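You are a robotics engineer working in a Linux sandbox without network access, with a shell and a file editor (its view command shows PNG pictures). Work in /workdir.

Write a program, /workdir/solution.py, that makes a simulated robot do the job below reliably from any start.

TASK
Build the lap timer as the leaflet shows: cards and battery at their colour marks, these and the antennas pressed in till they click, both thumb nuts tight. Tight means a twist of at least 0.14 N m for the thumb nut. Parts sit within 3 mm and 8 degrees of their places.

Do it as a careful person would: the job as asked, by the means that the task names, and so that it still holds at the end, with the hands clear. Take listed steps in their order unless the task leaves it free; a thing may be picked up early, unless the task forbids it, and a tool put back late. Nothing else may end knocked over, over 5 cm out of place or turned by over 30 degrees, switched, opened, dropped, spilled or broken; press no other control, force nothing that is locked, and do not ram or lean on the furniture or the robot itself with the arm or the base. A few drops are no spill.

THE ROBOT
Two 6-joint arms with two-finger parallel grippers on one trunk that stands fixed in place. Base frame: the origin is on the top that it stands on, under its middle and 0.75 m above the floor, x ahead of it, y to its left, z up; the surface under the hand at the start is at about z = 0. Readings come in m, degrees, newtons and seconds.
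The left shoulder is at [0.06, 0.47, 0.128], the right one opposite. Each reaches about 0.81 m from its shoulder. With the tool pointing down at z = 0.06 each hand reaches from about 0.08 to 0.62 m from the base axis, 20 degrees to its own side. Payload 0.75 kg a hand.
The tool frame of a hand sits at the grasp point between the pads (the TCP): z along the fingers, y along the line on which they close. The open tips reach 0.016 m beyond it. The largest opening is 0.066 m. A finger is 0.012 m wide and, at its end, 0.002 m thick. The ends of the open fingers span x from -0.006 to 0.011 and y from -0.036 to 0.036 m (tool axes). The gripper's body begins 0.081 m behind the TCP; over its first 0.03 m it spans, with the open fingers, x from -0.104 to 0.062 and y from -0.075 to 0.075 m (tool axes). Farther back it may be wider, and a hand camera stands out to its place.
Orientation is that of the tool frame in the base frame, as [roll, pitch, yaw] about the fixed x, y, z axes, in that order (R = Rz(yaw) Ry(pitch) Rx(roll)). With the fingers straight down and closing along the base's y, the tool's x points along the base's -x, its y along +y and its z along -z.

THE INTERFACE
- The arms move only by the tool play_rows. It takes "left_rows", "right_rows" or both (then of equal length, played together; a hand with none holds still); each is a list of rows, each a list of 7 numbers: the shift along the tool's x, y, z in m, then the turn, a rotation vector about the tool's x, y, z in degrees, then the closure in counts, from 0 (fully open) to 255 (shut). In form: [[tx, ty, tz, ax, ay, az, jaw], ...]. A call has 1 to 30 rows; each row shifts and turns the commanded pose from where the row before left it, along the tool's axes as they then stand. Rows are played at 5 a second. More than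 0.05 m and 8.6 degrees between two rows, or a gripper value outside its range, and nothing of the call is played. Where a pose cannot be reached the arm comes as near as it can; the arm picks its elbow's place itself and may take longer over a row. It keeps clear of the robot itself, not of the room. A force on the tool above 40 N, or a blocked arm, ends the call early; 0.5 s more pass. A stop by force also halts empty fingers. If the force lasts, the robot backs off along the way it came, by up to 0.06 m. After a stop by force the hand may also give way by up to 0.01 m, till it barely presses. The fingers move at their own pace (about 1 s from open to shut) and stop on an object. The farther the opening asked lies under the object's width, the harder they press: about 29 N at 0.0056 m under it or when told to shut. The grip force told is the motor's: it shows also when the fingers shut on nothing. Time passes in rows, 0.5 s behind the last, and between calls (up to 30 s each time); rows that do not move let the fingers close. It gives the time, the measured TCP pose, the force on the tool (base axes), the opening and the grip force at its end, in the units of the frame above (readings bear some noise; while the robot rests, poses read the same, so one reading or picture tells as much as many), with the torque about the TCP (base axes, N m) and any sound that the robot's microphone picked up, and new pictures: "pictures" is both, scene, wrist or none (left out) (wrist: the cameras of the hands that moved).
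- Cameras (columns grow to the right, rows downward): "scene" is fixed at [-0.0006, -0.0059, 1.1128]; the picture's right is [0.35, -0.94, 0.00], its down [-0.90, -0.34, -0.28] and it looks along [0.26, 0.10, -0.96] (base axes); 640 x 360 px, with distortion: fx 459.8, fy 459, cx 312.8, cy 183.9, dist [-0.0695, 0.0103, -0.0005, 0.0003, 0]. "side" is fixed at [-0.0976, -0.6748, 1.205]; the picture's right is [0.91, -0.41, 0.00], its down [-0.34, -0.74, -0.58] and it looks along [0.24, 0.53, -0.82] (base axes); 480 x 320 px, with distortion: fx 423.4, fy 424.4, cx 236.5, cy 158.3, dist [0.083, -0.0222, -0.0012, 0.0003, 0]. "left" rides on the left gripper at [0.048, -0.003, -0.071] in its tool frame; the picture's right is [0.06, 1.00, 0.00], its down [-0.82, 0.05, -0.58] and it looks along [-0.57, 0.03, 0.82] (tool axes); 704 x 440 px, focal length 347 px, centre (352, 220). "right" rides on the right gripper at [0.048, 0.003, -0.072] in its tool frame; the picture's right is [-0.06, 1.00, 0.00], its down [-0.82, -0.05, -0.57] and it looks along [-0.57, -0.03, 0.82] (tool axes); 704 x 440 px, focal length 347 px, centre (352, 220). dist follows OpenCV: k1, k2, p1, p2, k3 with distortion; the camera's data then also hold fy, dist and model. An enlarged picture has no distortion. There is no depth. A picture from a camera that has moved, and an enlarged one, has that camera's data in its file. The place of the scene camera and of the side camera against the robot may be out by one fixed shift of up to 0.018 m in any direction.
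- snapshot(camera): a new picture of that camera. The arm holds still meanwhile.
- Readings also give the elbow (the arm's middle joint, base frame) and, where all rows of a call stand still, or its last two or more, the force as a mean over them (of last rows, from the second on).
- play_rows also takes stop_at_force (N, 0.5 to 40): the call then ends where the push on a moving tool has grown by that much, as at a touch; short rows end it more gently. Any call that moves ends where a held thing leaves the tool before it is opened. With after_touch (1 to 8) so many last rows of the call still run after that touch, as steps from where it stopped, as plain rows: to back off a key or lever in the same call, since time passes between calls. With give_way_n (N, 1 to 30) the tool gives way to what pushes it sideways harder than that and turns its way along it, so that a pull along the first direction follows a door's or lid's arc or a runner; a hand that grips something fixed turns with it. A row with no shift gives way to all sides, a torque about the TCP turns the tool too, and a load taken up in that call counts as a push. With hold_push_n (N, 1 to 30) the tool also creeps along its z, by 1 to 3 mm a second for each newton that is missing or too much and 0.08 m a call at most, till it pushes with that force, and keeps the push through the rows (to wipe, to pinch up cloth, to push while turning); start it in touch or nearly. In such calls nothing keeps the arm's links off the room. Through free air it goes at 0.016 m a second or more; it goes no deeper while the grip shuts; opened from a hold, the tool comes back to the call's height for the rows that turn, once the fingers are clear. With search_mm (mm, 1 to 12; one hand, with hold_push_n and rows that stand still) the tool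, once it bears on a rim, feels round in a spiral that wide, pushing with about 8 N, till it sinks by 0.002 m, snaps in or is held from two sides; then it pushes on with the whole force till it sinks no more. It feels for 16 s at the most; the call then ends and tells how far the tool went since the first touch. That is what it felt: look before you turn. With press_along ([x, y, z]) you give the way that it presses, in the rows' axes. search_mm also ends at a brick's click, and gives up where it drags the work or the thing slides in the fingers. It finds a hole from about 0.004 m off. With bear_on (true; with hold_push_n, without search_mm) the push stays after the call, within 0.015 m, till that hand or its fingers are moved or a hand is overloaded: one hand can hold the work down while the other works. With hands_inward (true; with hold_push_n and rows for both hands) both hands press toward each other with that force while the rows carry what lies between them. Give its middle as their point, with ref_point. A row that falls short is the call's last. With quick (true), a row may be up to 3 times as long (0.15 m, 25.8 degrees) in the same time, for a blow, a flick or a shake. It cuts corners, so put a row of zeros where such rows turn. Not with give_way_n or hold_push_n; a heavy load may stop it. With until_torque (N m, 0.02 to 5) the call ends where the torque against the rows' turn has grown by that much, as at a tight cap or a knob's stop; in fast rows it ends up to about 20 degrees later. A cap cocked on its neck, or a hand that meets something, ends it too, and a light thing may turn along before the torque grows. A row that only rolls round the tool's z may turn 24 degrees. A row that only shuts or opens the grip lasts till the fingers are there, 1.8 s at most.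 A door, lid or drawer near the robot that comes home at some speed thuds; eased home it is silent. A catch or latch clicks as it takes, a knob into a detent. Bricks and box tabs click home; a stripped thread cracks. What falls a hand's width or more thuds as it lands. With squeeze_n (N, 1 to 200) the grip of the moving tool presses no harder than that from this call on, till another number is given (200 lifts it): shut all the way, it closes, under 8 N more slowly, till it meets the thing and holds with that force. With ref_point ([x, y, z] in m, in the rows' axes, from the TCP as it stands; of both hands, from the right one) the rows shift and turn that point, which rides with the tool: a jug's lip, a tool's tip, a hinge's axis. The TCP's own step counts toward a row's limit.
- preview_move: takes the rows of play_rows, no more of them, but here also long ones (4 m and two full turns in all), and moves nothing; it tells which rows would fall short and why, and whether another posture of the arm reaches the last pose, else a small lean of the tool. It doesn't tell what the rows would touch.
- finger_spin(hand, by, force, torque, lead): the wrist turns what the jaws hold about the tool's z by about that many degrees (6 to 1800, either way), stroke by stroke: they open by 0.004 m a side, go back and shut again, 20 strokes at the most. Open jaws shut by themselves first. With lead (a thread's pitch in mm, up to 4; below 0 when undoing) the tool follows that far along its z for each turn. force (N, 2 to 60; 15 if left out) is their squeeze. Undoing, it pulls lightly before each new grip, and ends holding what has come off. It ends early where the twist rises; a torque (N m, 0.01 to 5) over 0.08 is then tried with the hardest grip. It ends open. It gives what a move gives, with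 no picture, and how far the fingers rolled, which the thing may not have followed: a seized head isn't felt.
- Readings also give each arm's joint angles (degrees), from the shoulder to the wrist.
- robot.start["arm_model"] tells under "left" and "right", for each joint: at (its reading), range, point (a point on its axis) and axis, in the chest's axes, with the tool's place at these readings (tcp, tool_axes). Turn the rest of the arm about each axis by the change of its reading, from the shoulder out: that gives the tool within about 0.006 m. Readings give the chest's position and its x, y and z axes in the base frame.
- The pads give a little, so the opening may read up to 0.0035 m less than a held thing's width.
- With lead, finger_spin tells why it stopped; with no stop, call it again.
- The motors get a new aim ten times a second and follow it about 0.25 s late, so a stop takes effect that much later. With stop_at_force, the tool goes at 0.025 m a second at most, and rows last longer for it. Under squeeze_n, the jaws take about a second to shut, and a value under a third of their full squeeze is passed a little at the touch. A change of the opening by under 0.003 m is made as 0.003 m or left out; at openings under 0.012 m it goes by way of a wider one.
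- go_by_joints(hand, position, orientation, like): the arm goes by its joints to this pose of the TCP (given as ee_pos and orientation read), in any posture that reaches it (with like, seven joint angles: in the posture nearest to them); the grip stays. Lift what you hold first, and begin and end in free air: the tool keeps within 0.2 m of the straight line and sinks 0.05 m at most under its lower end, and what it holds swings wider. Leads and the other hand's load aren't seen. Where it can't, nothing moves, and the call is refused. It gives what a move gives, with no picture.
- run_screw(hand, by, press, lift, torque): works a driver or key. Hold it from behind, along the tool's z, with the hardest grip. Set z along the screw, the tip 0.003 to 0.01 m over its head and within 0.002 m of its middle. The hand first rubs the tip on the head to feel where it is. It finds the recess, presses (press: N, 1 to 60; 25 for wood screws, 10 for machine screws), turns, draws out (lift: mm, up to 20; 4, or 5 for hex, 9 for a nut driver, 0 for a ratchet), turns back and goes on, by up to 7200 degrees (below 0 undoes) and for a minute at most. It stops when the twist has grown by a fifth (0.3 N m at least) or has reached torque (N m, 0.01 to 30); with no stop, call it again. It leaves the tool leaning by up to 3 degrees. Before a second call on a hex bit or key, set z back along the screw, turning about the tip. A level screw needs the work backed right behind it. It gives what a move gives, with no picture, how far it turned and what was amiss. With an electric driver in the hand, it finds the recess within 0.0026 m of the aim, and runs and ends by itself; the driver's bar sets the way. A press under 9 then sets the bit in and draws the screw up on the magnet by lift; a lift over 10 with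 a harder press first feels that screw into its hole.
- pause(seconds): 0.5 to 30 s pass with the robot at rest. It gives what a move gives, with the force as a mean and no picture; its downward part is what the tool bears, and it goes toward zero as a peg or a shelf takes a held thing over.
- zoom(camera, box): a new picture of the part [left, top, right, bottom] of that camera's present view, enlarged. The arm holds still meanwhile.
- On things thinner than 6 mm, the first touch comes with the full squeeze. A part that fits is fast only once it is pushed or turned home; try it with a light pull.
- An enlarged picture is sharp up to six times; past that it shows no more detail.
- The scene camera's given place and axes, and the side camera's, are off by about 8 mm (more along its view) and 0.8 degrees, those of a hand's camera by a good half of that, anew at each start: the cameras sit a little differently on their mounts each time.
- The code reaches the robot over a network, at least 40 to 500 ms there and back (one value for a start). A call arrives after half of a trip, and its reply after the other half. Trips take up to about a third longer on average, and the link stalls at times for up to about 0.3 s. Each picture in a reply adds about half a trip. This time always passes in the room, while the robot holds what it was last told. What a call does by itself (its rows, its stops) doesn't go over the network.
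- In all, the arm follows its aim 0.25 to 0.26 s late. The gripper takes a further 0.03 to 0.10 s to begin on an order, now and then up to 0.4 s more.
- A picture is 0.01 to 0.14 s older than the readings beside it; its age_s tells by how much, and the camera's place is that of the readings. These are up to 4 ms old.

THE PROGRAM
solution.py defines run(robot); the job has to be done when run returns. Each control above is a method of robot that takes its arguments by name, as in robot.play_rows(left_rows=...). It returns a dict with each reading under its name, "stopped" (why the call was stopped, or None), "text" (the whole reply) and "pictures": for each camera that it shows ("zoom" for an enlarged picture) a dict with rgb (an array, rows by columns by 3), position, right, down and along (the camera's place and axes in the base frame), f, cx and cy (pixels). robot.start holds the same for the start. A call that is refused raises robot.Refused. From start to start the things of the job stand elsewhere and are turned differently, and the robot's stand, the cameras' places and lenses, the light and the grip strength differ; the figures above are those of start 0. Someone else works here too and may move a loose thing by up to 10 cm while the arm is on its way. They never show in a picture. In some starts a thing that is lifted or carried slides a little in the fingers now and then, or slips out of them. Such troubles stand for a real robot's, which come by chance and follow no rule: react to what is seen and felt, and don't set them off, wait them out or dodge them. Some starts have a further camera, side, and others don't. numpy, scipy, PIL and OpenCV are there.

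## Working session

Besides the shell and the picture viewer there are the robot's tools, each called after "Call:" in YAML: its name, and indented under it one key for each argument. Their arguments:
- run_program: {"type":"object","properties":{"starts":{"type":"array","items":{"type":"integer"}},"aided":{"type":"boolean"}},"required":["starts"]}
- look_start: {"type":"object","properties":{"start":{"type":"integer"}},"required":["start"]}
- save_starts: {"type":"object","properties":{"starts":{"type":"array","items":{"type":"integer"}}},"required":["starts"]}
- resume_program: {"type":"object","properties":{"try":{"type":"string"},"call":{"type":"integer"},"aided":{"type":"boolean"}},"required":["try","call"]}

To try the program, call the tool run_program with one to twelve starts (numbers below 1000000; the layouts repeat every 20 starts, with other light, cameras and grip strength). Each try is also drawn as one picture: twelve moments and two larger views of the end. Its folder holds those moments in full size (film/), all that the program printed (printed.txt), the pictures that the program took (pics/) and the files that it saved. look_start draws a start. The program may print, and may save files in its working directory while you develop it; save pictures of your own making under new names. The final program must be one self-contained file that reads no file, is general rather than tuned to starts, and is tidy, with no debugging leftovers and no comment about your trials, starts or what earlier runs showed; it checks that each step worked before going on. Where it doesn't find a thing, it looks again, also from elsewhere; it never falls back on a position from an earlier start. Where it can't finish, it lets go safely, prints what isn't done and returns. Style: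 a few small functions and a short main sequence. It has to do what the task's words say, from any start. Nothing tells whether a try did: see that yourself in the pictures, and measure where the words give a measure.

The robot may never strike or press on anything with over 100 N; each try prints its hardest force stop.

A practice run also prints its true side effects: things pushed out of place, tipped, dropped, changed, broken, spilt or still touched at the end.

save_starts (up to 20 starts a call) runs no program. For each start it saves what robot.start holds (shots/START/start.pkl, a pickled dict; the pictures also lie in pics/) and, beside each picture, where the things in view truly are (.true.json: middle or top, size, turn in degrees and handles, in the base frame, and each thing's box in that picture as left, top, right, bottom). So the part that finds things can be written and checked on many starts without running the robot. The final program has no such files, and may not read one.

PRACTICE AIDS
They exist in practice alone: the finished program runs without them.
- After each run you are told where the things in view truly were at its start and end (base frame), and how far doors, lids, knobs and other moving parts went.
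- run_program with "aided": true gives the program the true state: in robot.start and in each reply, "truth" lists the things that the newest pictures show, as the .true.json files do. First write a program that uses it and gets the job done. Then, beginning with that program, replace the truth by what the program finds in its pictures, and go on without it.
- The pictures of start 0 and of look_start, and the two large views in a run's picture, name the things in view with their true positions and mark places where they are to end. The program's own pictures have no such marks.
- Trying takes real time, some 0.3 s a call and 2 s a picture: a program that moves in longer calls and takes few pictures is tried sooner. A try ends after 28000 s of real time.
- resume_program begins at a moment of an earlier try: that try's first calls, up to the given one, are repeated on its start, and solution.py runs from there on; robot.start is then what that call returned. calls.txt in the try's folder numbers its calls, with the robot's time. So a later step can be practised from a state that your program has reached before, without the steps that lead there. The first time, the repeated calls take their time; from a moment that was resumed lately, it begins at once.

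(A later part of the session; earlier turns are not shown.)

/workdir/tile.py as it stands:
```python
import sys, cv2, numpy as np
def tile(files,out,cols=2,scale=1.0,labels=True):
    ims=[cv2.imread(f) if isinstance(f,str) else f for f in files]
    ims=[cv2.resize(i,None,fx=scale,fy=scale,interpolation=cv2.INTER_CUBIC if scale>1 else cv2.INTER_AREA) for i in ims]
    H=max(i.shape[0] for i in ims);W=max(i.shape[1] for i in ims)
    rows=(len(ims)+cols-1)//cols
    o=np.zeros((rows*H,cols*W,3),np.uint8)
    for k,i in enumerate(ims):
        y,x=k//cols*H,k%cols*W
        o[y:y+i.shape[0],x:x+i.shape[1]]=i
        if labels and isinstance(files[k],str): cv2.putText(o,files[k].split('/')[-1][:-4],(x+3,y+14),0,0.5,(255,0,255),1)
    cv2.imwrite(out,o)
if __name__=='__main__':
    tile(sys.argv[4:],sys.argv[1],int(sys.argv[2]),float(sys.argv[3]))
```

```bash
cd /workdir && cat xcell.py && cat dbg.py && cat solution.py && cat xlib.py | head -80
```

```text
"""experiment cell"""
from dbg import *
import os,time
class XCell:
    def __init__(s,robot):
        s.robot=robot; s.calibration=Calibration(); s.n=0; s.f=open('log.pk','wb'); s.txt=open('log.txt','w',buffering=1); s.last=robot.start; s.truth={}
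        s.arms=[Arm(s,'left'),Arm(s,'right')]; s.left,s.right=s.arms; s.note('start',{},robot.start); s.k=0
        b=thing(robot.start,'timer base')[0]; c=s.calibration
        c.state[48:]=[*b['centre'][:2],b['yaw']*DEG]; c.doubt[48:,48:]=np.diag([MM,MM,.5*DEG])**2
        for a in s.arms: c.learn(View(robot.start['pictures'][a.name]),finger_edges(a.opening),lambda:inv(a.eye()),spread(.1,.05))
    def say(s,*a): print(*a,file=s.txt)
    def note(s,name,kw,r):
        d={k:v for k,v in r.items() if k!='pictures'}; d['pictures']={c:{k:v for k,v in p.items() if k!='rgb'} for c,p in r.get('pictures',{}).items()}
        d.update(call=name,kw=kw,n=s.n,state=s.calibration.state.copy()); pickle.dump(d,s.f); s.f.flush(); s.n+=1
    def call(s,name,**kw):
        r=getattr(s.robot,name)(**kw); s.note(name,kw,r)
        if 'left_ee_pos' in r:
            s.last=r
            for a in s.arms: a.read(r)
        ex=[l for l in r['text'].split('\n') if not l.startswith(('time','left','right','chest')) and 'age_s' not in l]
        if r['stopped'] or ex: s.say('   ',s.n-1,name,ex)
        return r
    def brief(s,a,tag,T=None):
        P=a.pose(); s.say(s.n-1,f"t{s.last['time']:.1f}",tag,'pos',(P[:3,3]/MM).round(1),*([] if T is None else ['err',((P[:3,3]-T[:3,3])/MM).round(1),(Rotation.from_matrix(P[:3,:3]@T[:3,:3].T).as_rotvec()/DEG).round(1)]),'F',s.last[a.name+'_contact_force'],'w',a.opening,s.last[a.name+'_grip_force'])
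    def view(s,a,others=()):
        v=View(a.play([[0]*6+[a.jaw]],pictures='wrist')['pictures'][a.name]); v.cam=a.pose()@a.eye()
        v.blockers=[(inv(a.eye())@shift(y=k*a.opening/2),b) for k in(1,-1) for b in FINGERS[k]]+[(inv(v.cam)@T,p) for T,sh in others for p in sh if isinstance(p,Solid)]
        return v
    def save(s,v,items,tag):
        cv2.imwrite(f'd{s.k:03d}_{tag}.jpg',show(v,items,1.5)); s.k+=1
    def base(s,a,v=None,tag='base'):
        v=v or s.view(a); c=s.calibration; fn=lambda:inv(a.pose()@a.eye())@c.base(); g=fn()
        f=c.learn(v,BASE,fn,spread(.3,.1)); s.say('  base',f.hits,round(f.share,2),mmdeg(inv(g)@f.pose)); s.save(v,[(BASE,f.pose)],tag); v.cam=a.pose()@a.eye(); return v
    def see(s,a,v,shape,T,doubt,tag):
        g=inv(v.cam)@T; f=v.best_fit(shape,g,doubt); s.say('  see',tag,f.hits,round(f.share,2),mmdeg(inv(g)@f.pose),'sd',(np.sqrt(np.diag(f.doubt))/np.r_[[MM]*3,[DEG]*3]).round(2)); s.save(v,[(shape,f.pose)],tag)
        return v.cam@f.pose
    def settle(s,a,T,tol=1*MM,n=5,tag='settle',**kw):
        for i in range(n):
            a.glide(T,**kw); s.brief(a,tag,T); e=(a.pose()-T)[:3,3]
            if norm(e*[1,1,.5])<tol: break
    def calibrate(s,a,B=None):
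        B=s.calibration.base(); c=apply(B,[0,-.01,.017]); d=c-a.shoulder[:3,3]; hd=np.arctan2(d[1],d[0])
        for roll,tilt,side,dist in((0,35,0,.17),(70,20,15,.1),(-70,25,-15,.1),(140,30,0,.08),(0,10,0,.1)):
            T=shift(*c)@turn('z',hd)@turn('x',side*DEG)@turn('y',-tilt*DEG)@turn('z',roll*DEG)@DOWN@shift(z=-dist)
            q=a.solve(T)
            if not in_range(q): s.say('skip',roll,q/DEG); continue
            a.swing(q); s.brief(a,'cal',T); s.base(a)
    def held(s,a,sh,G,H,tag,v=None,wide=1):
        H=shift(*PAD)@from_vec(to_vec(shift(*-PAD)@H@G@shift(*PAD))*[1,0,1,0,1,0])@inv(G@shift(*PAD))
        J=jacobian(lambda d:shift(*PAD)@from_vec(d)@shift(*-PAD)@H,np.zeros(6))
        H=inv(a.pose())@s.see(a,v or s.view(a),sh,a.pose()@H,J@spread(np.array([1.5*wide,.2,1.5*wide]),np.array([.3,2*wide,.3]))@J.T,tag)
        s.say('  H',mmdeg(shift(*-PAD)@H@G@shift(*PAD))); return H
    def pick(s,a,sh,T,G,w,tag,doubt=spread(2,1),others=(),lift=.05):
        a.grip(w); a.swing(a.solve(shift(z=.03)@T@G@shift(z=-.05))); a.glide(T@G@shift(z=-.04))
        T=s.see(a,s.view(a,others),sh,T,doubt,tag)
        s.settle(a,T@G@shift(z=-.024),n=2)
        T=s.see(a,s.view(a,others),sh,T,doubt/4,tag)
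        s.settle(a,T@G,n=3); a.grip(0); s.brief(a,'shut',T@G); H=inv(a.pose())@T
        a.glide(shift(z=lift)@a.pose()); s.brief(a,'lifted')
        return s.held(a,sh,G,H,tag+'_held')
    def press(s,a,T,depth,force,tag):
        way=a.told_pose(a.aim)[:3,:3].T@(a.told_pose(a.q)@inv(a.pose()))[:3,:3]@-UP; n=int(depth/.004)
        r=a.play([[*way*depth/n,0,0,0,a.jaw]]*n,stop_at_force=force); s.brief(a,tag,T)
        a.aim=a.q if r['stopped'] else joints_for(a.mirror,links(a.mirror,a.aim)[2]@shift(*way*depth))
        return r
    def insert(s,a,sh,G,H,place,offs,tag,others=(),force=25,hover=.010,model=None):
        seat=lambda:s.calibration.base()@place
        a.swing(a.solve(shift(z=.08)@seat()@inv(H))); a.glide(shift(z=hover+.015)@seat()@inv(H))
        v=s.view(a,[(a.pose()@H,sh),*others]); s.base(a,v); v.blockers=v.blockers[:4]; H=s.held(a,sh,G,H,tag+'_held',v)
        for off in offs:
            T=s.calibration.base()@shift(off[0]*MM,off[1]*MM)@place@inv(H); s.say('OFFSET',off)
            s.settle(a,shift(z=hover)@T,tol=.6*MM)
            r=s.press(a,T,.05,force,'pressed')
            if 'snap' in r.get('heard','') or (a.pose()-T)[2,3]<.002: break
            a.glide(shift(z=hover+.004)@T); s.brief(a,'back',T); H=s.held(a,sh,G,H,tag+'_held')
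        return H
    def leave(s,a,w):
        T=a.pose(); a.grip(w); s.brief(a,'open',T); a.glide(T@shift(z=-.04)); s.brief(a,'away'); a.glide(shift(z=.04)@a.pose())
def grasp(point,closing,approach):
    y,z=np.array(closing,float),np.array(approach,float); return frame(np.c_[np.cross(y,z),y,z],np.array(point)*MM)@shift(*-PAD)
def tilted(G,deg): return G@shift(*PAD)@turn('y',deg*DEG)@shift(*-PAD)
DOWN=turn('y',np.pi)
def readlog(d):
    d=glob.glob(f'/workdir/runs/{d}*')[0]; f=open(d+'/log.pk','rb'); L=[]
    while True:
        try: L.append(pickle.load(f))
        except EOFError: return L
def gbj(c,a,aim):
    a.aim=aim; T=a.told_pose(aim)
    return c.call("go_by_joints", hand=a.name, position=T[:3, 3].tolist(),orientation=Rotation.from_matrix(T[:3, :3]).as_euler("xyz", degrees=True).tolist(),like=np.insert(aim / DEG, 2, 0).tolist())
def downway(a):
    return unit(to_vec(inv(a.told_pose(a.q))@a.told_pose(a.solve(shift(z=-.002)@a.pose())))[:3])
def push(a,n,rows=8,**kw): return a.play([[0]*6+[a.jaw]]*rows,hold_push_n=n,press_along=downway(a).tolist(),**kw)
def relax(c,a): return gbj(c,a,a.q+np.array([0,-.3,-.1,0,0,0])*DEG)
class Site:
    """pecking over one hole"""
    def __init__(s,c,a,sh,G,H,place,rim,tag,others=()):
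        s.__dict__.update(locals()); s.lag=None
        a.swing(a.solve(shift(z=.07)@s.seat()@inv(H))); a.swing(a.solve(shift(z=rim+.018)@s.seat()@inv(H))); s.look()
    def seat(s): return s.c.calibration.base()@s.place
    def look(s):
        c,a=s.c,s.a; k=c.calibration; k.doubt[48:,48:]+=np.diag([1*MM,1*MM,.5*DEG])**2
        v=c.view(a,[(a.pose()@s.H,s.sh),*s.others]); c.base(a,v); v.blockers=v.blockers[:4]; s.H=c.held(a,s.sh,s.G,s.H,s.tag+'_held',v)
    def where(s):
        P=inv(s.c.calibration.base())@s.a.pose()@s.H; return (P[:3,3]-s.place[:3,3])/MM
    def peck(s,off,z,h=.012):
        c,a=s.c,s.a; T=c.calibration.base()@shift(off[0]*MM,off[1]*MM,z)@s.place@inv(s.H); goal=a.solve(T); up=a.solve(shift(z=h)@T)-goal
        if s.lag is None: s.lag=np.where(-up>0,a.lag[1],a.lag[0])*(abs(up)>.1*DEG); s.lag[0]=.35*DEG; s.lag[1]=-.7*DEG
        aim=goal+s.lag
        if a.pose()[2,3]<T[2,3]+h/2: gbj(c,a,a.q+up*1.3+np.array([0,-.3,-.1,0,0,0])*DEG)
        for q in(aim+up+np.array([-1.2,0,0,0,0,0])*DEG,aim+up,aim): gbj(c,a,q)
        J=jacobian(lambda d:shift(*a.pose(goal+np.r_[d,0,0,0])[:3,3]),np.zeros(3))[:3]; e=(T-a.pose())[:3,3]
        free=z>s.rim+.002
        s.lag=s.lag+np.r_[np.linalg.solve(J,e*([.8,.8,.8] if free else [.5,.5,0])),0,0,0]
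    def scan(s,offs,n=4,every=7):
        c,a=s.c,s.a
        for i in range(3): s.peck(offs[0],s.rim+.005); c.say('air',s.where().round(1))
        for i,off in enumerate(offs):
            s.peck(off,s.rim-.0005); p=s.where(); r=push(a,n); c.say('SCAN',s.tag,off,p.round(1),'->',s.where().round(1),'Fz',r[a.name+'_contact_force'][2],r.get('heard',''))
            if 'snap' in r.get('heard',''): return True
            if i%every==every-1: gbj(c,a,a.solve(shift(z=.018)@a.pose())); s.look()
    def finish(s,off=(0,0),ns=(4,8,12,16,20,24,28)):
        c,a=s.c,s.a
        for i in range(2): s.peck(off,s.rim+.005); c.say('air',s.where().round(1))
        s.peck(off,s.rim-.0005); c.say('touch',s.where().round(1))
        for n in ns:
            r=push(a,n); c.say('PUSH',s.tag,n,s.where().round(1),'F',r[a.name+'_contact_force'],r.get('heard',''))
            if 'snap' in r.get('heard',''): break
        relax(c,a); c.say('relaxed',s.where().round(1),c.last[a.name+'_contact_force'])
        s.look(); c.say('looked',s.where().round(1))
def follow(a,aims,**kw):
    P=[a.told_pose(q) for q in [a.aim,*aims]]
    rows=[[*(to_vec(inv(A)@B)/np.r_[1,1,1,DEG,DEG,DEG]),a.jaw] for A,B in zip(P,P[1:])]
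    a.aim=aims[-1]; return a.play(rows,**kw)
K0=np.array([43,265,227,10.4,37,10.4])
def lean(a,point,f,K=K0):
    J=jacobian(lambda q:shift(*apply(a.pose(q),point)),a.q)[:3]
    return J.T@f/K
import cv2, numpy as np, pickle, glob, json
from core import *
from xlib import load_run, thing
from tile import tile
np.set_printoptions(precision=3,suppress=True,linewidth=170)
def show(v,items,s=1,crop=None,gamma=1):
    im=cv2.resize((v.image[:,:,::-1]**gamma*255).astype(np.uint8),None,fx=s,fy=s,interpolation=cv2.INTER_CUBIC); U=[]
    for shape,T in items:
        X,n,c=v.samples(shape,T)
        if not len(X): continue
        uv=v.pixels(T,X); off,w=v.edges(uv,n,c,2); U.append(uv)
        for u,g in zip(uv,(abs(off)<1.3)&(w>.3)):
            cv2.circle(im,tuple(((u+.5)*s*16-8).astype(int)),14,(255,0,255) if g else (255,255,0),-1,cv2.LINE_AA,4)
    if crop and U:
        U=np.vstack(U); c=((U.min(0)+U.max(0))/2*s); im=cv2.getRectSubPix(im,crop,tuple(map(float,c)))
    return im
def rpose(e,h): return frame(Rotation.from_euler('xyz',e[h+'_orientation'],degrees=True).as_matrix(),e[h+'_ee_pos'])
def mmdeg(T): return (to_vec(T)/np.r_[[MM]*3,[DEG]*3]).round(1)
import sys; sys.path.insert(0,'/workdir')
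from xcell import *
def run(robot):
    k=int(os.getcwd().split('start')[-1])
    c=XCell(robot); a=c.left; b=c.right
    b.swing(b.solve(shift(.2,-.3,.2)@DOWN)); c.calibrate(a); a.grip(0); tip=np.array([3.4,0,16])*MM; D=[]
    for p,R in(((.2,0),np.eye(4)),((.2,-.02),turn('x',-.5)@turn('z',-1.5)),((.2,0),turn('y',-.45)),((.45,.22),turn('y',-.3)),((.12,.15),turn('z',-1)),((.2,0),turn('y',.3)@turn('z',-1))):
        T=shift(*p,0)@R@DOWN@shift(*-tip)
        if not in_range(a.solve(T)): c.say('skip'); continue
        a.swing(a.solve(shift(z=.12)@T)); a.swing(a.solve(shift(z=.02)@T)); gbj(c,a,a.solve(shift(z=-.001)@T)+np.array([0,-1,-.4,0,0,0])*DEG)
        a0=a.aim; P0=a.pose(); c.say('touch',apply(P0,tip)/MM,(a.aim-a.q)/DEG)
        for f in(5,10,15,20,25,15,5,25):
            aim=a0+lean(a,tip,-f*UP)
            r=follow(a,list(np.linspace(a.aim,aim,5)[1:])+[aim]*2) if k==0 else gbj(c,a,aim)
            c.say(f,((apply(a.pose(),tip)-apply(P0,tip))/MM).round(1),mmdeg(inv(P0)@a.pose())[3:],r['left_contact_force'],r['left_torque'],r['stopped'])
            D.append((a.aim,a.q,r['left_contact_force'],r['left_torque'],f))
        gbj(c,a,a.solve(shift(z=.12)@T))
    pickle.dump(D,open('D.pk','wb'))
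import numpy as np, pickle, os
from scipy.spatial.transform import Rotation as Rot
np.set_printoptions(precision=4,suppress=True,linewidth=160)
def T_(R=None,p=None):
    T=np.eye(4)
    if R is not None: T[:3,:3]=R
    if p is not None: T[:3,3]=p
    return T
def rot(ax,deg): return Rot.from_euler(ax,deg,degrees=True).as_matrix()
def pose(r,h):
    return T_(rot('xyz',r[h+'_orientation']),r[h+'_ee_pos'])
def rows_to(A,B,jaw,step=0.03,ang=8):
    R0=A[:3,:3];d=B[:3,3]-A[:3,3]
    rv=Rot.from_matrix(R0.T@B[:3,:3]).as_rotvec()
    n=int(max(1,np.ceil(np.linalg.norm(d)/step),np.ceil(np.degrees(np.linalg.norm(rv))/ang)))
    rows=[];R=R0
    for i in range(n):
        rows.append([*(R.T@d/n),*np.degrees(rv/n),jaw]); R=R@Rot.from_rotvec(rv/n).as_matrix()
    return [[float(x) for x in r] for r in rows]
def down(yaw,tilt=0): return rot('z',yaw)@rot('y',-tilt)@rot('xyz',[180,0,180])
class Log:
    def __init__(s,robot):
        s.robot=robot; s.log=[]; s.start=robot.start; s.last=robot.start
        s.cmd={h:pose(robot.start,h) for h in('left','right')}; s.jaw={'left':0,'right':0}; s.add('start',{},robot.start)
    def add(s,name,kw,r):
        d={k:v for k,v in r.items() if k!='pictures'}
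        d['pictures']={c:{k:v for k,v in p.items() if k!='rgb'} for c,p in r.get('pictures',{}).items()}
        d['call']=name; d['kw']=kw; d['n']=len(s.log); d['cmd']={h:T.copy() for h,T in getattr(s,'cmd',{}).items()}
        s.log.append(d); pickle.dump(s.log,open('log.pkl','wb'))
        if 'left_ee_pos' in r: s.last=r
    def __getattr__(s,name):
        def f(**kw):
            r=getattr(s.robot,name)(**kw); s.add(name,kw,r); return r
        return f
    def go(s,h,T,jaw=None,step=0.03,ang=8,hold=0,**kw):
        if jaw is not None: s.jaw[h]=jaw
        rows=rows_to(s.cmd[h],T,s.jaw[h],step,ang)+[[0,0,0,0,0,0,s.jaw[h]]]*hold
        s.cmd[h]=T.copy()
        while len(rows)>30:
            s.play_rows(**{h+'_rows':rows[:30]}); rows=rows[30:]
        r=s.play_rows(**{h+'_rows':rows},**kw)
        if r['stopped']: print('STOPPED',r['stopped'])
        return r
    def brief(s,h,tag=''):
        r=s.last; M=pose(r,h); E=np.linalg.inv(s.cmd[h])@M
        print(f"{len(s.log)-1:3d} t{r['time']:.1f} {tag} {h[0]} pos",M[:3,3],'err mm',((M[:3,3]-s.cmd[h][:3,3])*1e3).round(1),'rot',np.degrees(Rot.from_matrix(M[:3,:3]@s.cmd[h][:3,:3].T).as_rotvec()).round(1),'F',r[h+'_contact_force'],'T',r[h+'_torque'],'w',r[h+'_gripper_width'],r[h+'_grip_force'],r.get('stopped') or '',[l for l in r['text'].split('\n') if not l.startswith(('time','left','right','chest'))])
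def thing(r,name):
    return [t for t in r['truth'] if t['name']==name]

def load_run(d):
    import glob, json, cv2
    d=glob.glob(f'/workdir/runs/{d}*')[0]
    log=pickle.load(open(d+'/log.pkl','rb'))
    files=sorted(glob.glob(d+'/pics/*.png'))
    used=set()
    metas={f:json.load(open(f[:-4]+'.json')) for f in files}
    for e in log:
        for c,p in e['pictures'].items():
            for f in files:
                m=metas[f]
                if f not in used and f.endswith(f'_{c}.png') and np.allclose(m['position'],p['position']) and m['age_s']==p['age_s'] and m['f']==p['f']:
                    p['file']=f; used.add(f); p['rgb']=cv2.imread(f)[:,:,::-1].copy(); break
    return log
def camT(p): 
    R=np.array([p['right'],p['down'],p['along']]).T
    U,_,V=np.linalg.svd(R)
    return T_(U@V,p['position'])
def proj(p,T,X):
    Y=(np.asarray(X,float)-T[:3,3])@T[:3,:3]
    return Y[...,:2]/Y[...,2:]*p['f']+[p['cx'],p['cy']]
def tr(T,X): return np.asarray(X,float)@T[:3,:3].T+T[:3,3]
inv=np.linalg.inv
def vec2T(v): return T_(Rot.from_rotvec(v[3:]).as_matrix(),v[:3])
def T2vec(T): return np.r_[T[:3,3],Rot.from_matrix(T[:3,:3]).as_rotvec()]
def FK(q,h):
    """q: 6 joint angles in degrees (without the fixed third)"""
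    s=-1 if h=='left' else 1
    T=T_(rot('z',s*q[0]),[0.06,-s*0.47,0.128])@T_(rot('y',q[1]))@T_(rot('y',q[2]-90),[0.06,0,0.3])@T_(rot('x',s*q[3]))@T_(rot('y',q[4]),[0.3,0,0])@T_(rot('x',s*q[5]))
    return T@T_(np.array([[0,0,1],[0,1,0],[-1,0,0.]]),[0.1997,0,0])
def Q(e,h): return np.delete(np.array(e[h+'_joint angles']),2)
```

View /workdir/start0/pics/000_scene.png

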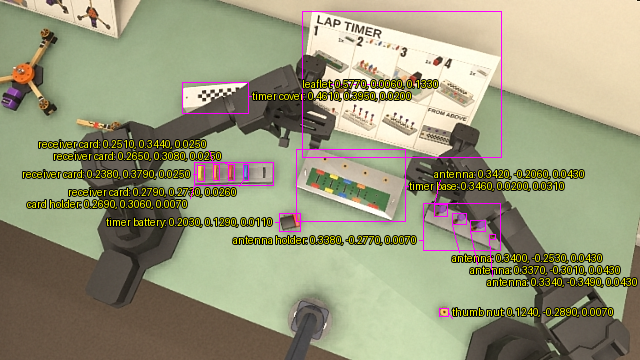

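```bash
cd /workdir && ls runs runs/013* v | head -150; ls shots/3 shots/3/pics; python3 -c "
import json;d=json.load(open('shots/3/pics/000_scene.true.json'));print(json.dumps(d)[:3000])"
```

```text
runs:
002_start18
003_start0
004_start0
005_start0
005_start3
006_start18
007_start0
008_start0
009_start0
010_start0
010_start20
010_start40
011_start0
011_start20
012_start0
012_start20
012_start40
012_start60
013_start0
013_start20

runs/013_start0:
D.pk
calls.txt
d000_base.jpg
d001_base.jpg
d002_base.jpg
d003_base.jpg
d004_base.jpg
film
film.png
log.pk
log.txt
pics
printed.txt
solution.py

runs/013_start20:
D.pk
calls.txt
d000_base.jpg
d001_base.jpg
d002_base.jpg
d003_base.jpg
d004_base.jpg
film
film.png
log.pk
log.txt
pics
printed.txt
solution.py

v:
a.png
b.png
c.png
m0.png
m12.png
m16.png
m4.png
m8.png
shots/3:
pics
start.pkl

shots/3/pics:
000_left.json
000_left.png
000_left.true.json
000_right.json
000_right.png
000_right.true.json
000_scene.json
000_scene.png
000_scene.true.json
000_side.json
000_side.png
000_side.true.json
{"time_s": 0.0, "things": [{"name": "timer base", "centre": [0.227, 0.052, 0.031], "size": [0.256, 0.112, 0.062], "yaw": -23.0, "tilt": 0, "foot_top_z": [0.0, 0.063], "box": [284, 163, 404, 256]}, {"name": "timer cover", "centre": [0.365, 0.319, 0.02], "size": [0.244, 0.058, 0.039], "yaw": -96.0, "tilt": 0, "foot_top_z": [0.0, 0.039], "box": [252, 79, 336, 141]}, {"name": "receiver card", "centre": [0.256, 0.305, 0.025], "size": [0.034, 0.009, 0.037], "yaw": 179.0, "tilt": 0, "foot_top_z": [0.007, 0.044], "box": [260, 124, 273, 141]}, {"name": "receiver card", "centre": [0.257, 0.381, 0.025], "size": [0.034, 0.009, 0.037], "yaw": 179.0, "tilt": 1, "foot_top_z": [0.007, 0.044], "box": [237, 106, 249, 122]}, {"name": "receiver card", "centre": [0.256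, 0.268, 0.026], "size": [0.034, 0.009, 0.037], "yaw": 180.0, "tilt": 0, "foot_top_z": [0.007, 0.044], "box": [272, 133, 285, 150]}, {"name": "receiver card", "centre": [0.257, 0.344, 0.025], "size": [0.034, 0.009, 0.037], "yaw": 180.0, "tilt": 1, "foot_top_z": [0.007, 0.044], "box": [249, 115, 261, 132]}, {"name": "timer battery", "centre": [0.192, 0.219, 0.011], "size": [0.044, 0.022, 0.037], "yaw": 57.0, "tilt": 90, "foot_top_z": [0.0, 0.022], "box": [269, 165, 289, 187]}, {"name": "thumb nut", "centre": [0.265, -0.119, 0.007], "size": [0.02, 0.02, 0.013], "yaw": 42.0, "tilt": 0, "foot_top_z": [0.0, 0.013], "box": [409, 237, 419, 246]}, {"name": "thumb nut", "centre": [0.124, -0.131, 0.007], "size": [0.02, 0.02, 0.013], "yaw": -134.0, "tilt": 0, "foot_top_z": [0.0, 0.013], "box": [377, 290, 385, 300]}, {"name": "antenna", "centre": [0.378, -0.151, 0.043], "size": [0.018, 0.018, 0.074], "yaw": 161.0, "tilt": 0, "foot_top_z": [0.006, 0.08], "box": [451, 202, 466, 215]}, {"name": "antenna", "centre": [0.362, -0.197, 0.043], "size": [0.018, 0.018, 0.074], "yaw": 161.0, "tilt": 0, "foot_top_z": [0.006, 0.08], "box": [464, 220, 480, 232]}, {"name": "antenna", "centre": [0.346, -0.242, 0.043], "size": [0.018, 0.018, 0.074], "yaw": 161.0, "tilt": 0, "foot_top_z": [0.006, 0.08], "box": [477, 238, 494, 249]}, {"name": "antenna", "centre": [0.331, -0.287, 0.043], "size": [0.018, 0.018, 0.074], "yaw": 161.0, "tilt": 0, "foot_top_z": [0.006, 0.08], "box": [490, 257, 508, 268]}, {"name": "antenna holder", "centre": [0.354, -0.219, 0.007], "size": [0.19, 0.05, 0.014], "yaw": -109.0, "tilt": 0, "foot_top_z": [0.0, 0.014], "box": [438, 200, 507, 280]}, {"name": "leaflet", "centre": [0.547, 0.031, 0.133], "size": [0.42, 0.193, 0.265], "yaw": -96.0, "tilt": 0, "foot_top_z": [0.0, 0.265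], "box": [341, -6, 565, 200]}, {"name": "card holder", "centre": [0.259, 0.302, 0.007], "size": [0.2, 0.05, 0.014], "yaw": -90.0, "tilt": 0, "foot_top_z": [0.0, 0.014], "box": [231, 104, 309, 168]}]}
```

```bash
cd /workdir && python3 - <<'E'
import json,glob
for s in range(20):
    th={}
    for f in glob.glob(f'shots/{s}/pics/*.true.json'):
        for t in json.load(open(f))['things']: th[(t['name'],tuple(t['centre']))]=t
    out=[]
    for n in ['timer base','timer cover','card holder','antenna holder','timer battery','thumb nut','leaflet']:
        for t in th.values():
            if t['name']==n: out.append(f"{n.split()[-1][:3] if 'holder' not in n else n[0]+'H'}({t['centre'][0]*1000:.0f},{t['centre'][1]*1000:.0f},{t['yaw']:.0f}{',t%d'%t['tilt'] if t['tilt']>3 and n!='leaflet' else ''})")
    print(s,' '.join(out), [t['name'] for t in th.values() if t['name'] not in ('timer base','timer cover','card holder','antenna holder','timer battery','thumb nut','leaflet','antenna','receiver card')])
E
ls runs/010_start0 | head -50
```

```text
0 bas(346,20,-90) cov(461,395,115) cH(269,306,-69) aH(338,-277,-93) bat(203,129,-56,t90) nut(401,-190,154) nut(124,-289,78) lea(577,6,-86) []
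1 bas(346,-80,-90) cov(351,191,-81) cH(230,194,-96) aH(397,-337,-79) bat(219,-51,-99,t90) nut(223,-143,5) nut(212,-239,-21) lea(610,2,-87) []
2 bas(287,-29,-36) cov(482,320,-119) cH(328,232,-85) aH(410,-273,-76) bat(213,152,75,t90) nut(239,-239,128) nut(316,-358,-115) lea(587,-68,-94) []
3 bas(227,52,-23) cov(365,319,-96) cH(259,302,-90) aH(354,-219,-109) bat(192,219,57,t90) nut(265,-119,42) nut(124,-131,-134) lea(547,31,-96) []
4 bas(312,-144,177) cov(554,164,16) cH(312,164,-93) aH(411,-338,-95) bat(284,28,126,t90) nut(272,-312,-16) nut(237,-366,162) lea(579,-159,-93) []
5 bas(256,-35,178) cov(349,295,92) cH(235,196,-98) aH(355,-248,-99) bat(39,131,-3,t90) nut(197,-139,-5) nut(108,-193,-7) lea(528,-55,-93) []
6 bas(290,-59,-175) cov(373,212,-83) cH(263,267,-86) aH(355,-279,-77) bat(262,86,157,t90) nut(105,-110,123) nut(172,-203,-8) lea(553,-5,-85) []
7 bas(237,-27,-16) cov(507,246,26) cH(286,204,-90) aH(338,-356,-88) bat(212,166,-157,t90) nut(130,-264,144) lea(519,-123,-95) []
8 bas(222,26,21) cov(371,277,110) cH(136,296,-105) aH(342,-223,-77) bat(248,195,-11,t90) nut(222,-131,-144) nut(234,-179,116) lea(556,74,-90) []
9 bas(296,-130,-90) cov(54,194,-70) aH(314,-397,-76) bat(170,-14,37,t90) nut(133,-148,21) nut(155,-377,-102) lea(533,-189,-100) ['cracked boom']
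10 bas(212,-84,-161) cov(427,236,141) cH(185,159,-90) aH(265,-380,-73) bat(333,47,-24,t90) nut(228,-222,-162) nut(37,-318,114) lea(488,-171,-93) []
11 bas(329,-44,7) cov(398,247,-109) cH(243,216,-103) aH(424,-241,-90) bat(284,71,-47,t90) nut(305,-181,105) nut(405,-394,-43) lea(617,-27,-93) []
12 bas(206,-163,-176) cov(327,357,-172) cH(271,172,-99) aH(332,-340,-90) bat(144,35,85,t90) nut(246,-328,-136) nut(158,-391,58) lea(510,-41,-80) []
13 bas(201,6,179) cov(452,186,9) cH(209,220,-90) aH(249,-204,-87) bat(266,169,-91,t90) nut(163,-284,98) nut(54,-201,-6) lea(499,-135,-94) []
14 bas(145,-150,92) cov(427,329,-79) aH(332,-290,-90) bat(272,56,169,t90) nut(241,-232,-25) nut(278,-162,-173) lea(478,-93,-89) ['cracked boom']
15 bas(304,-68,-10) cov(439,270,83) cH(243,266,-106) aH(416,-287,-96) bat(341,75,-150,t90) nut(219,-190,-69) nut(178,-309,84) lea(614,-4,-86) []
16 bas(286,-36,155) cov(488,277,89) cH(285,187,-62) aH(344,-260,-99) bat(88,91,-35,t90) nut(201,-272,-55) nut(162,-335,-12) lea(565,-146,-91) []
17 bas(300,50,-23) cov(361,334,76) cH(213,308,-104) aH(426,-245,-111) bat(194,233,166) nut(234,-165,67) nut(131,-169,-97) lea(592,105,-88) []
18 bas(327,-66,-94) cov(270,223,102) aH(263,-348,-96) bat(42,-80,-105,t90) nut(231,-166,-92) nut(118,-261,143) ['cracked boom', 'boom']
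19 bas(321,-101,-164) cov(523,127,-3) cH(267,176,-99) aH(380,-321,-72) bat(152,-66,113,t90) nut(263,-282,-57) nut(168,-401,-121) lea(609,-221,-93) []
calls.txt
d000_base.jpg
d001_base.jpg
d002_base.jpg
d003_base.jpg
d004_base.jpg
d005_blue.jpg
d006_blue.jpg
d007_blue_held.jpg
d008_base.jpg
d009_blue_held.jpg
d010_blue_held.jpg
d011_blue_held.jpg
d012_blue_held.jpg
d013_blue_held.jpg
d014_red.jpg
d015_red.jpg
d016_red_held.jpg
d017_base.jpg
d018_red_held.jpg
d019_red_held.jpg
d020_red_held.jpg
d021_red_held.jpg
d022_red_held.jpg
d023_orange.jpg
d024_orange.jpg
d025_orange_held.jpg
d026_base.jpg
d027_orange_held.jpg
d028_orange_held.jpg
d029_orange_held.jpg
d030_yellow.jpg
d031_yellow.jpg
d032_yellow_held.jpg
d033_base.jpg
d034_yellow_held.jpg
d035_yellow_held.jpg
film
film.png
log.pk
log.txt
pics
printed.txt
solution.py
```

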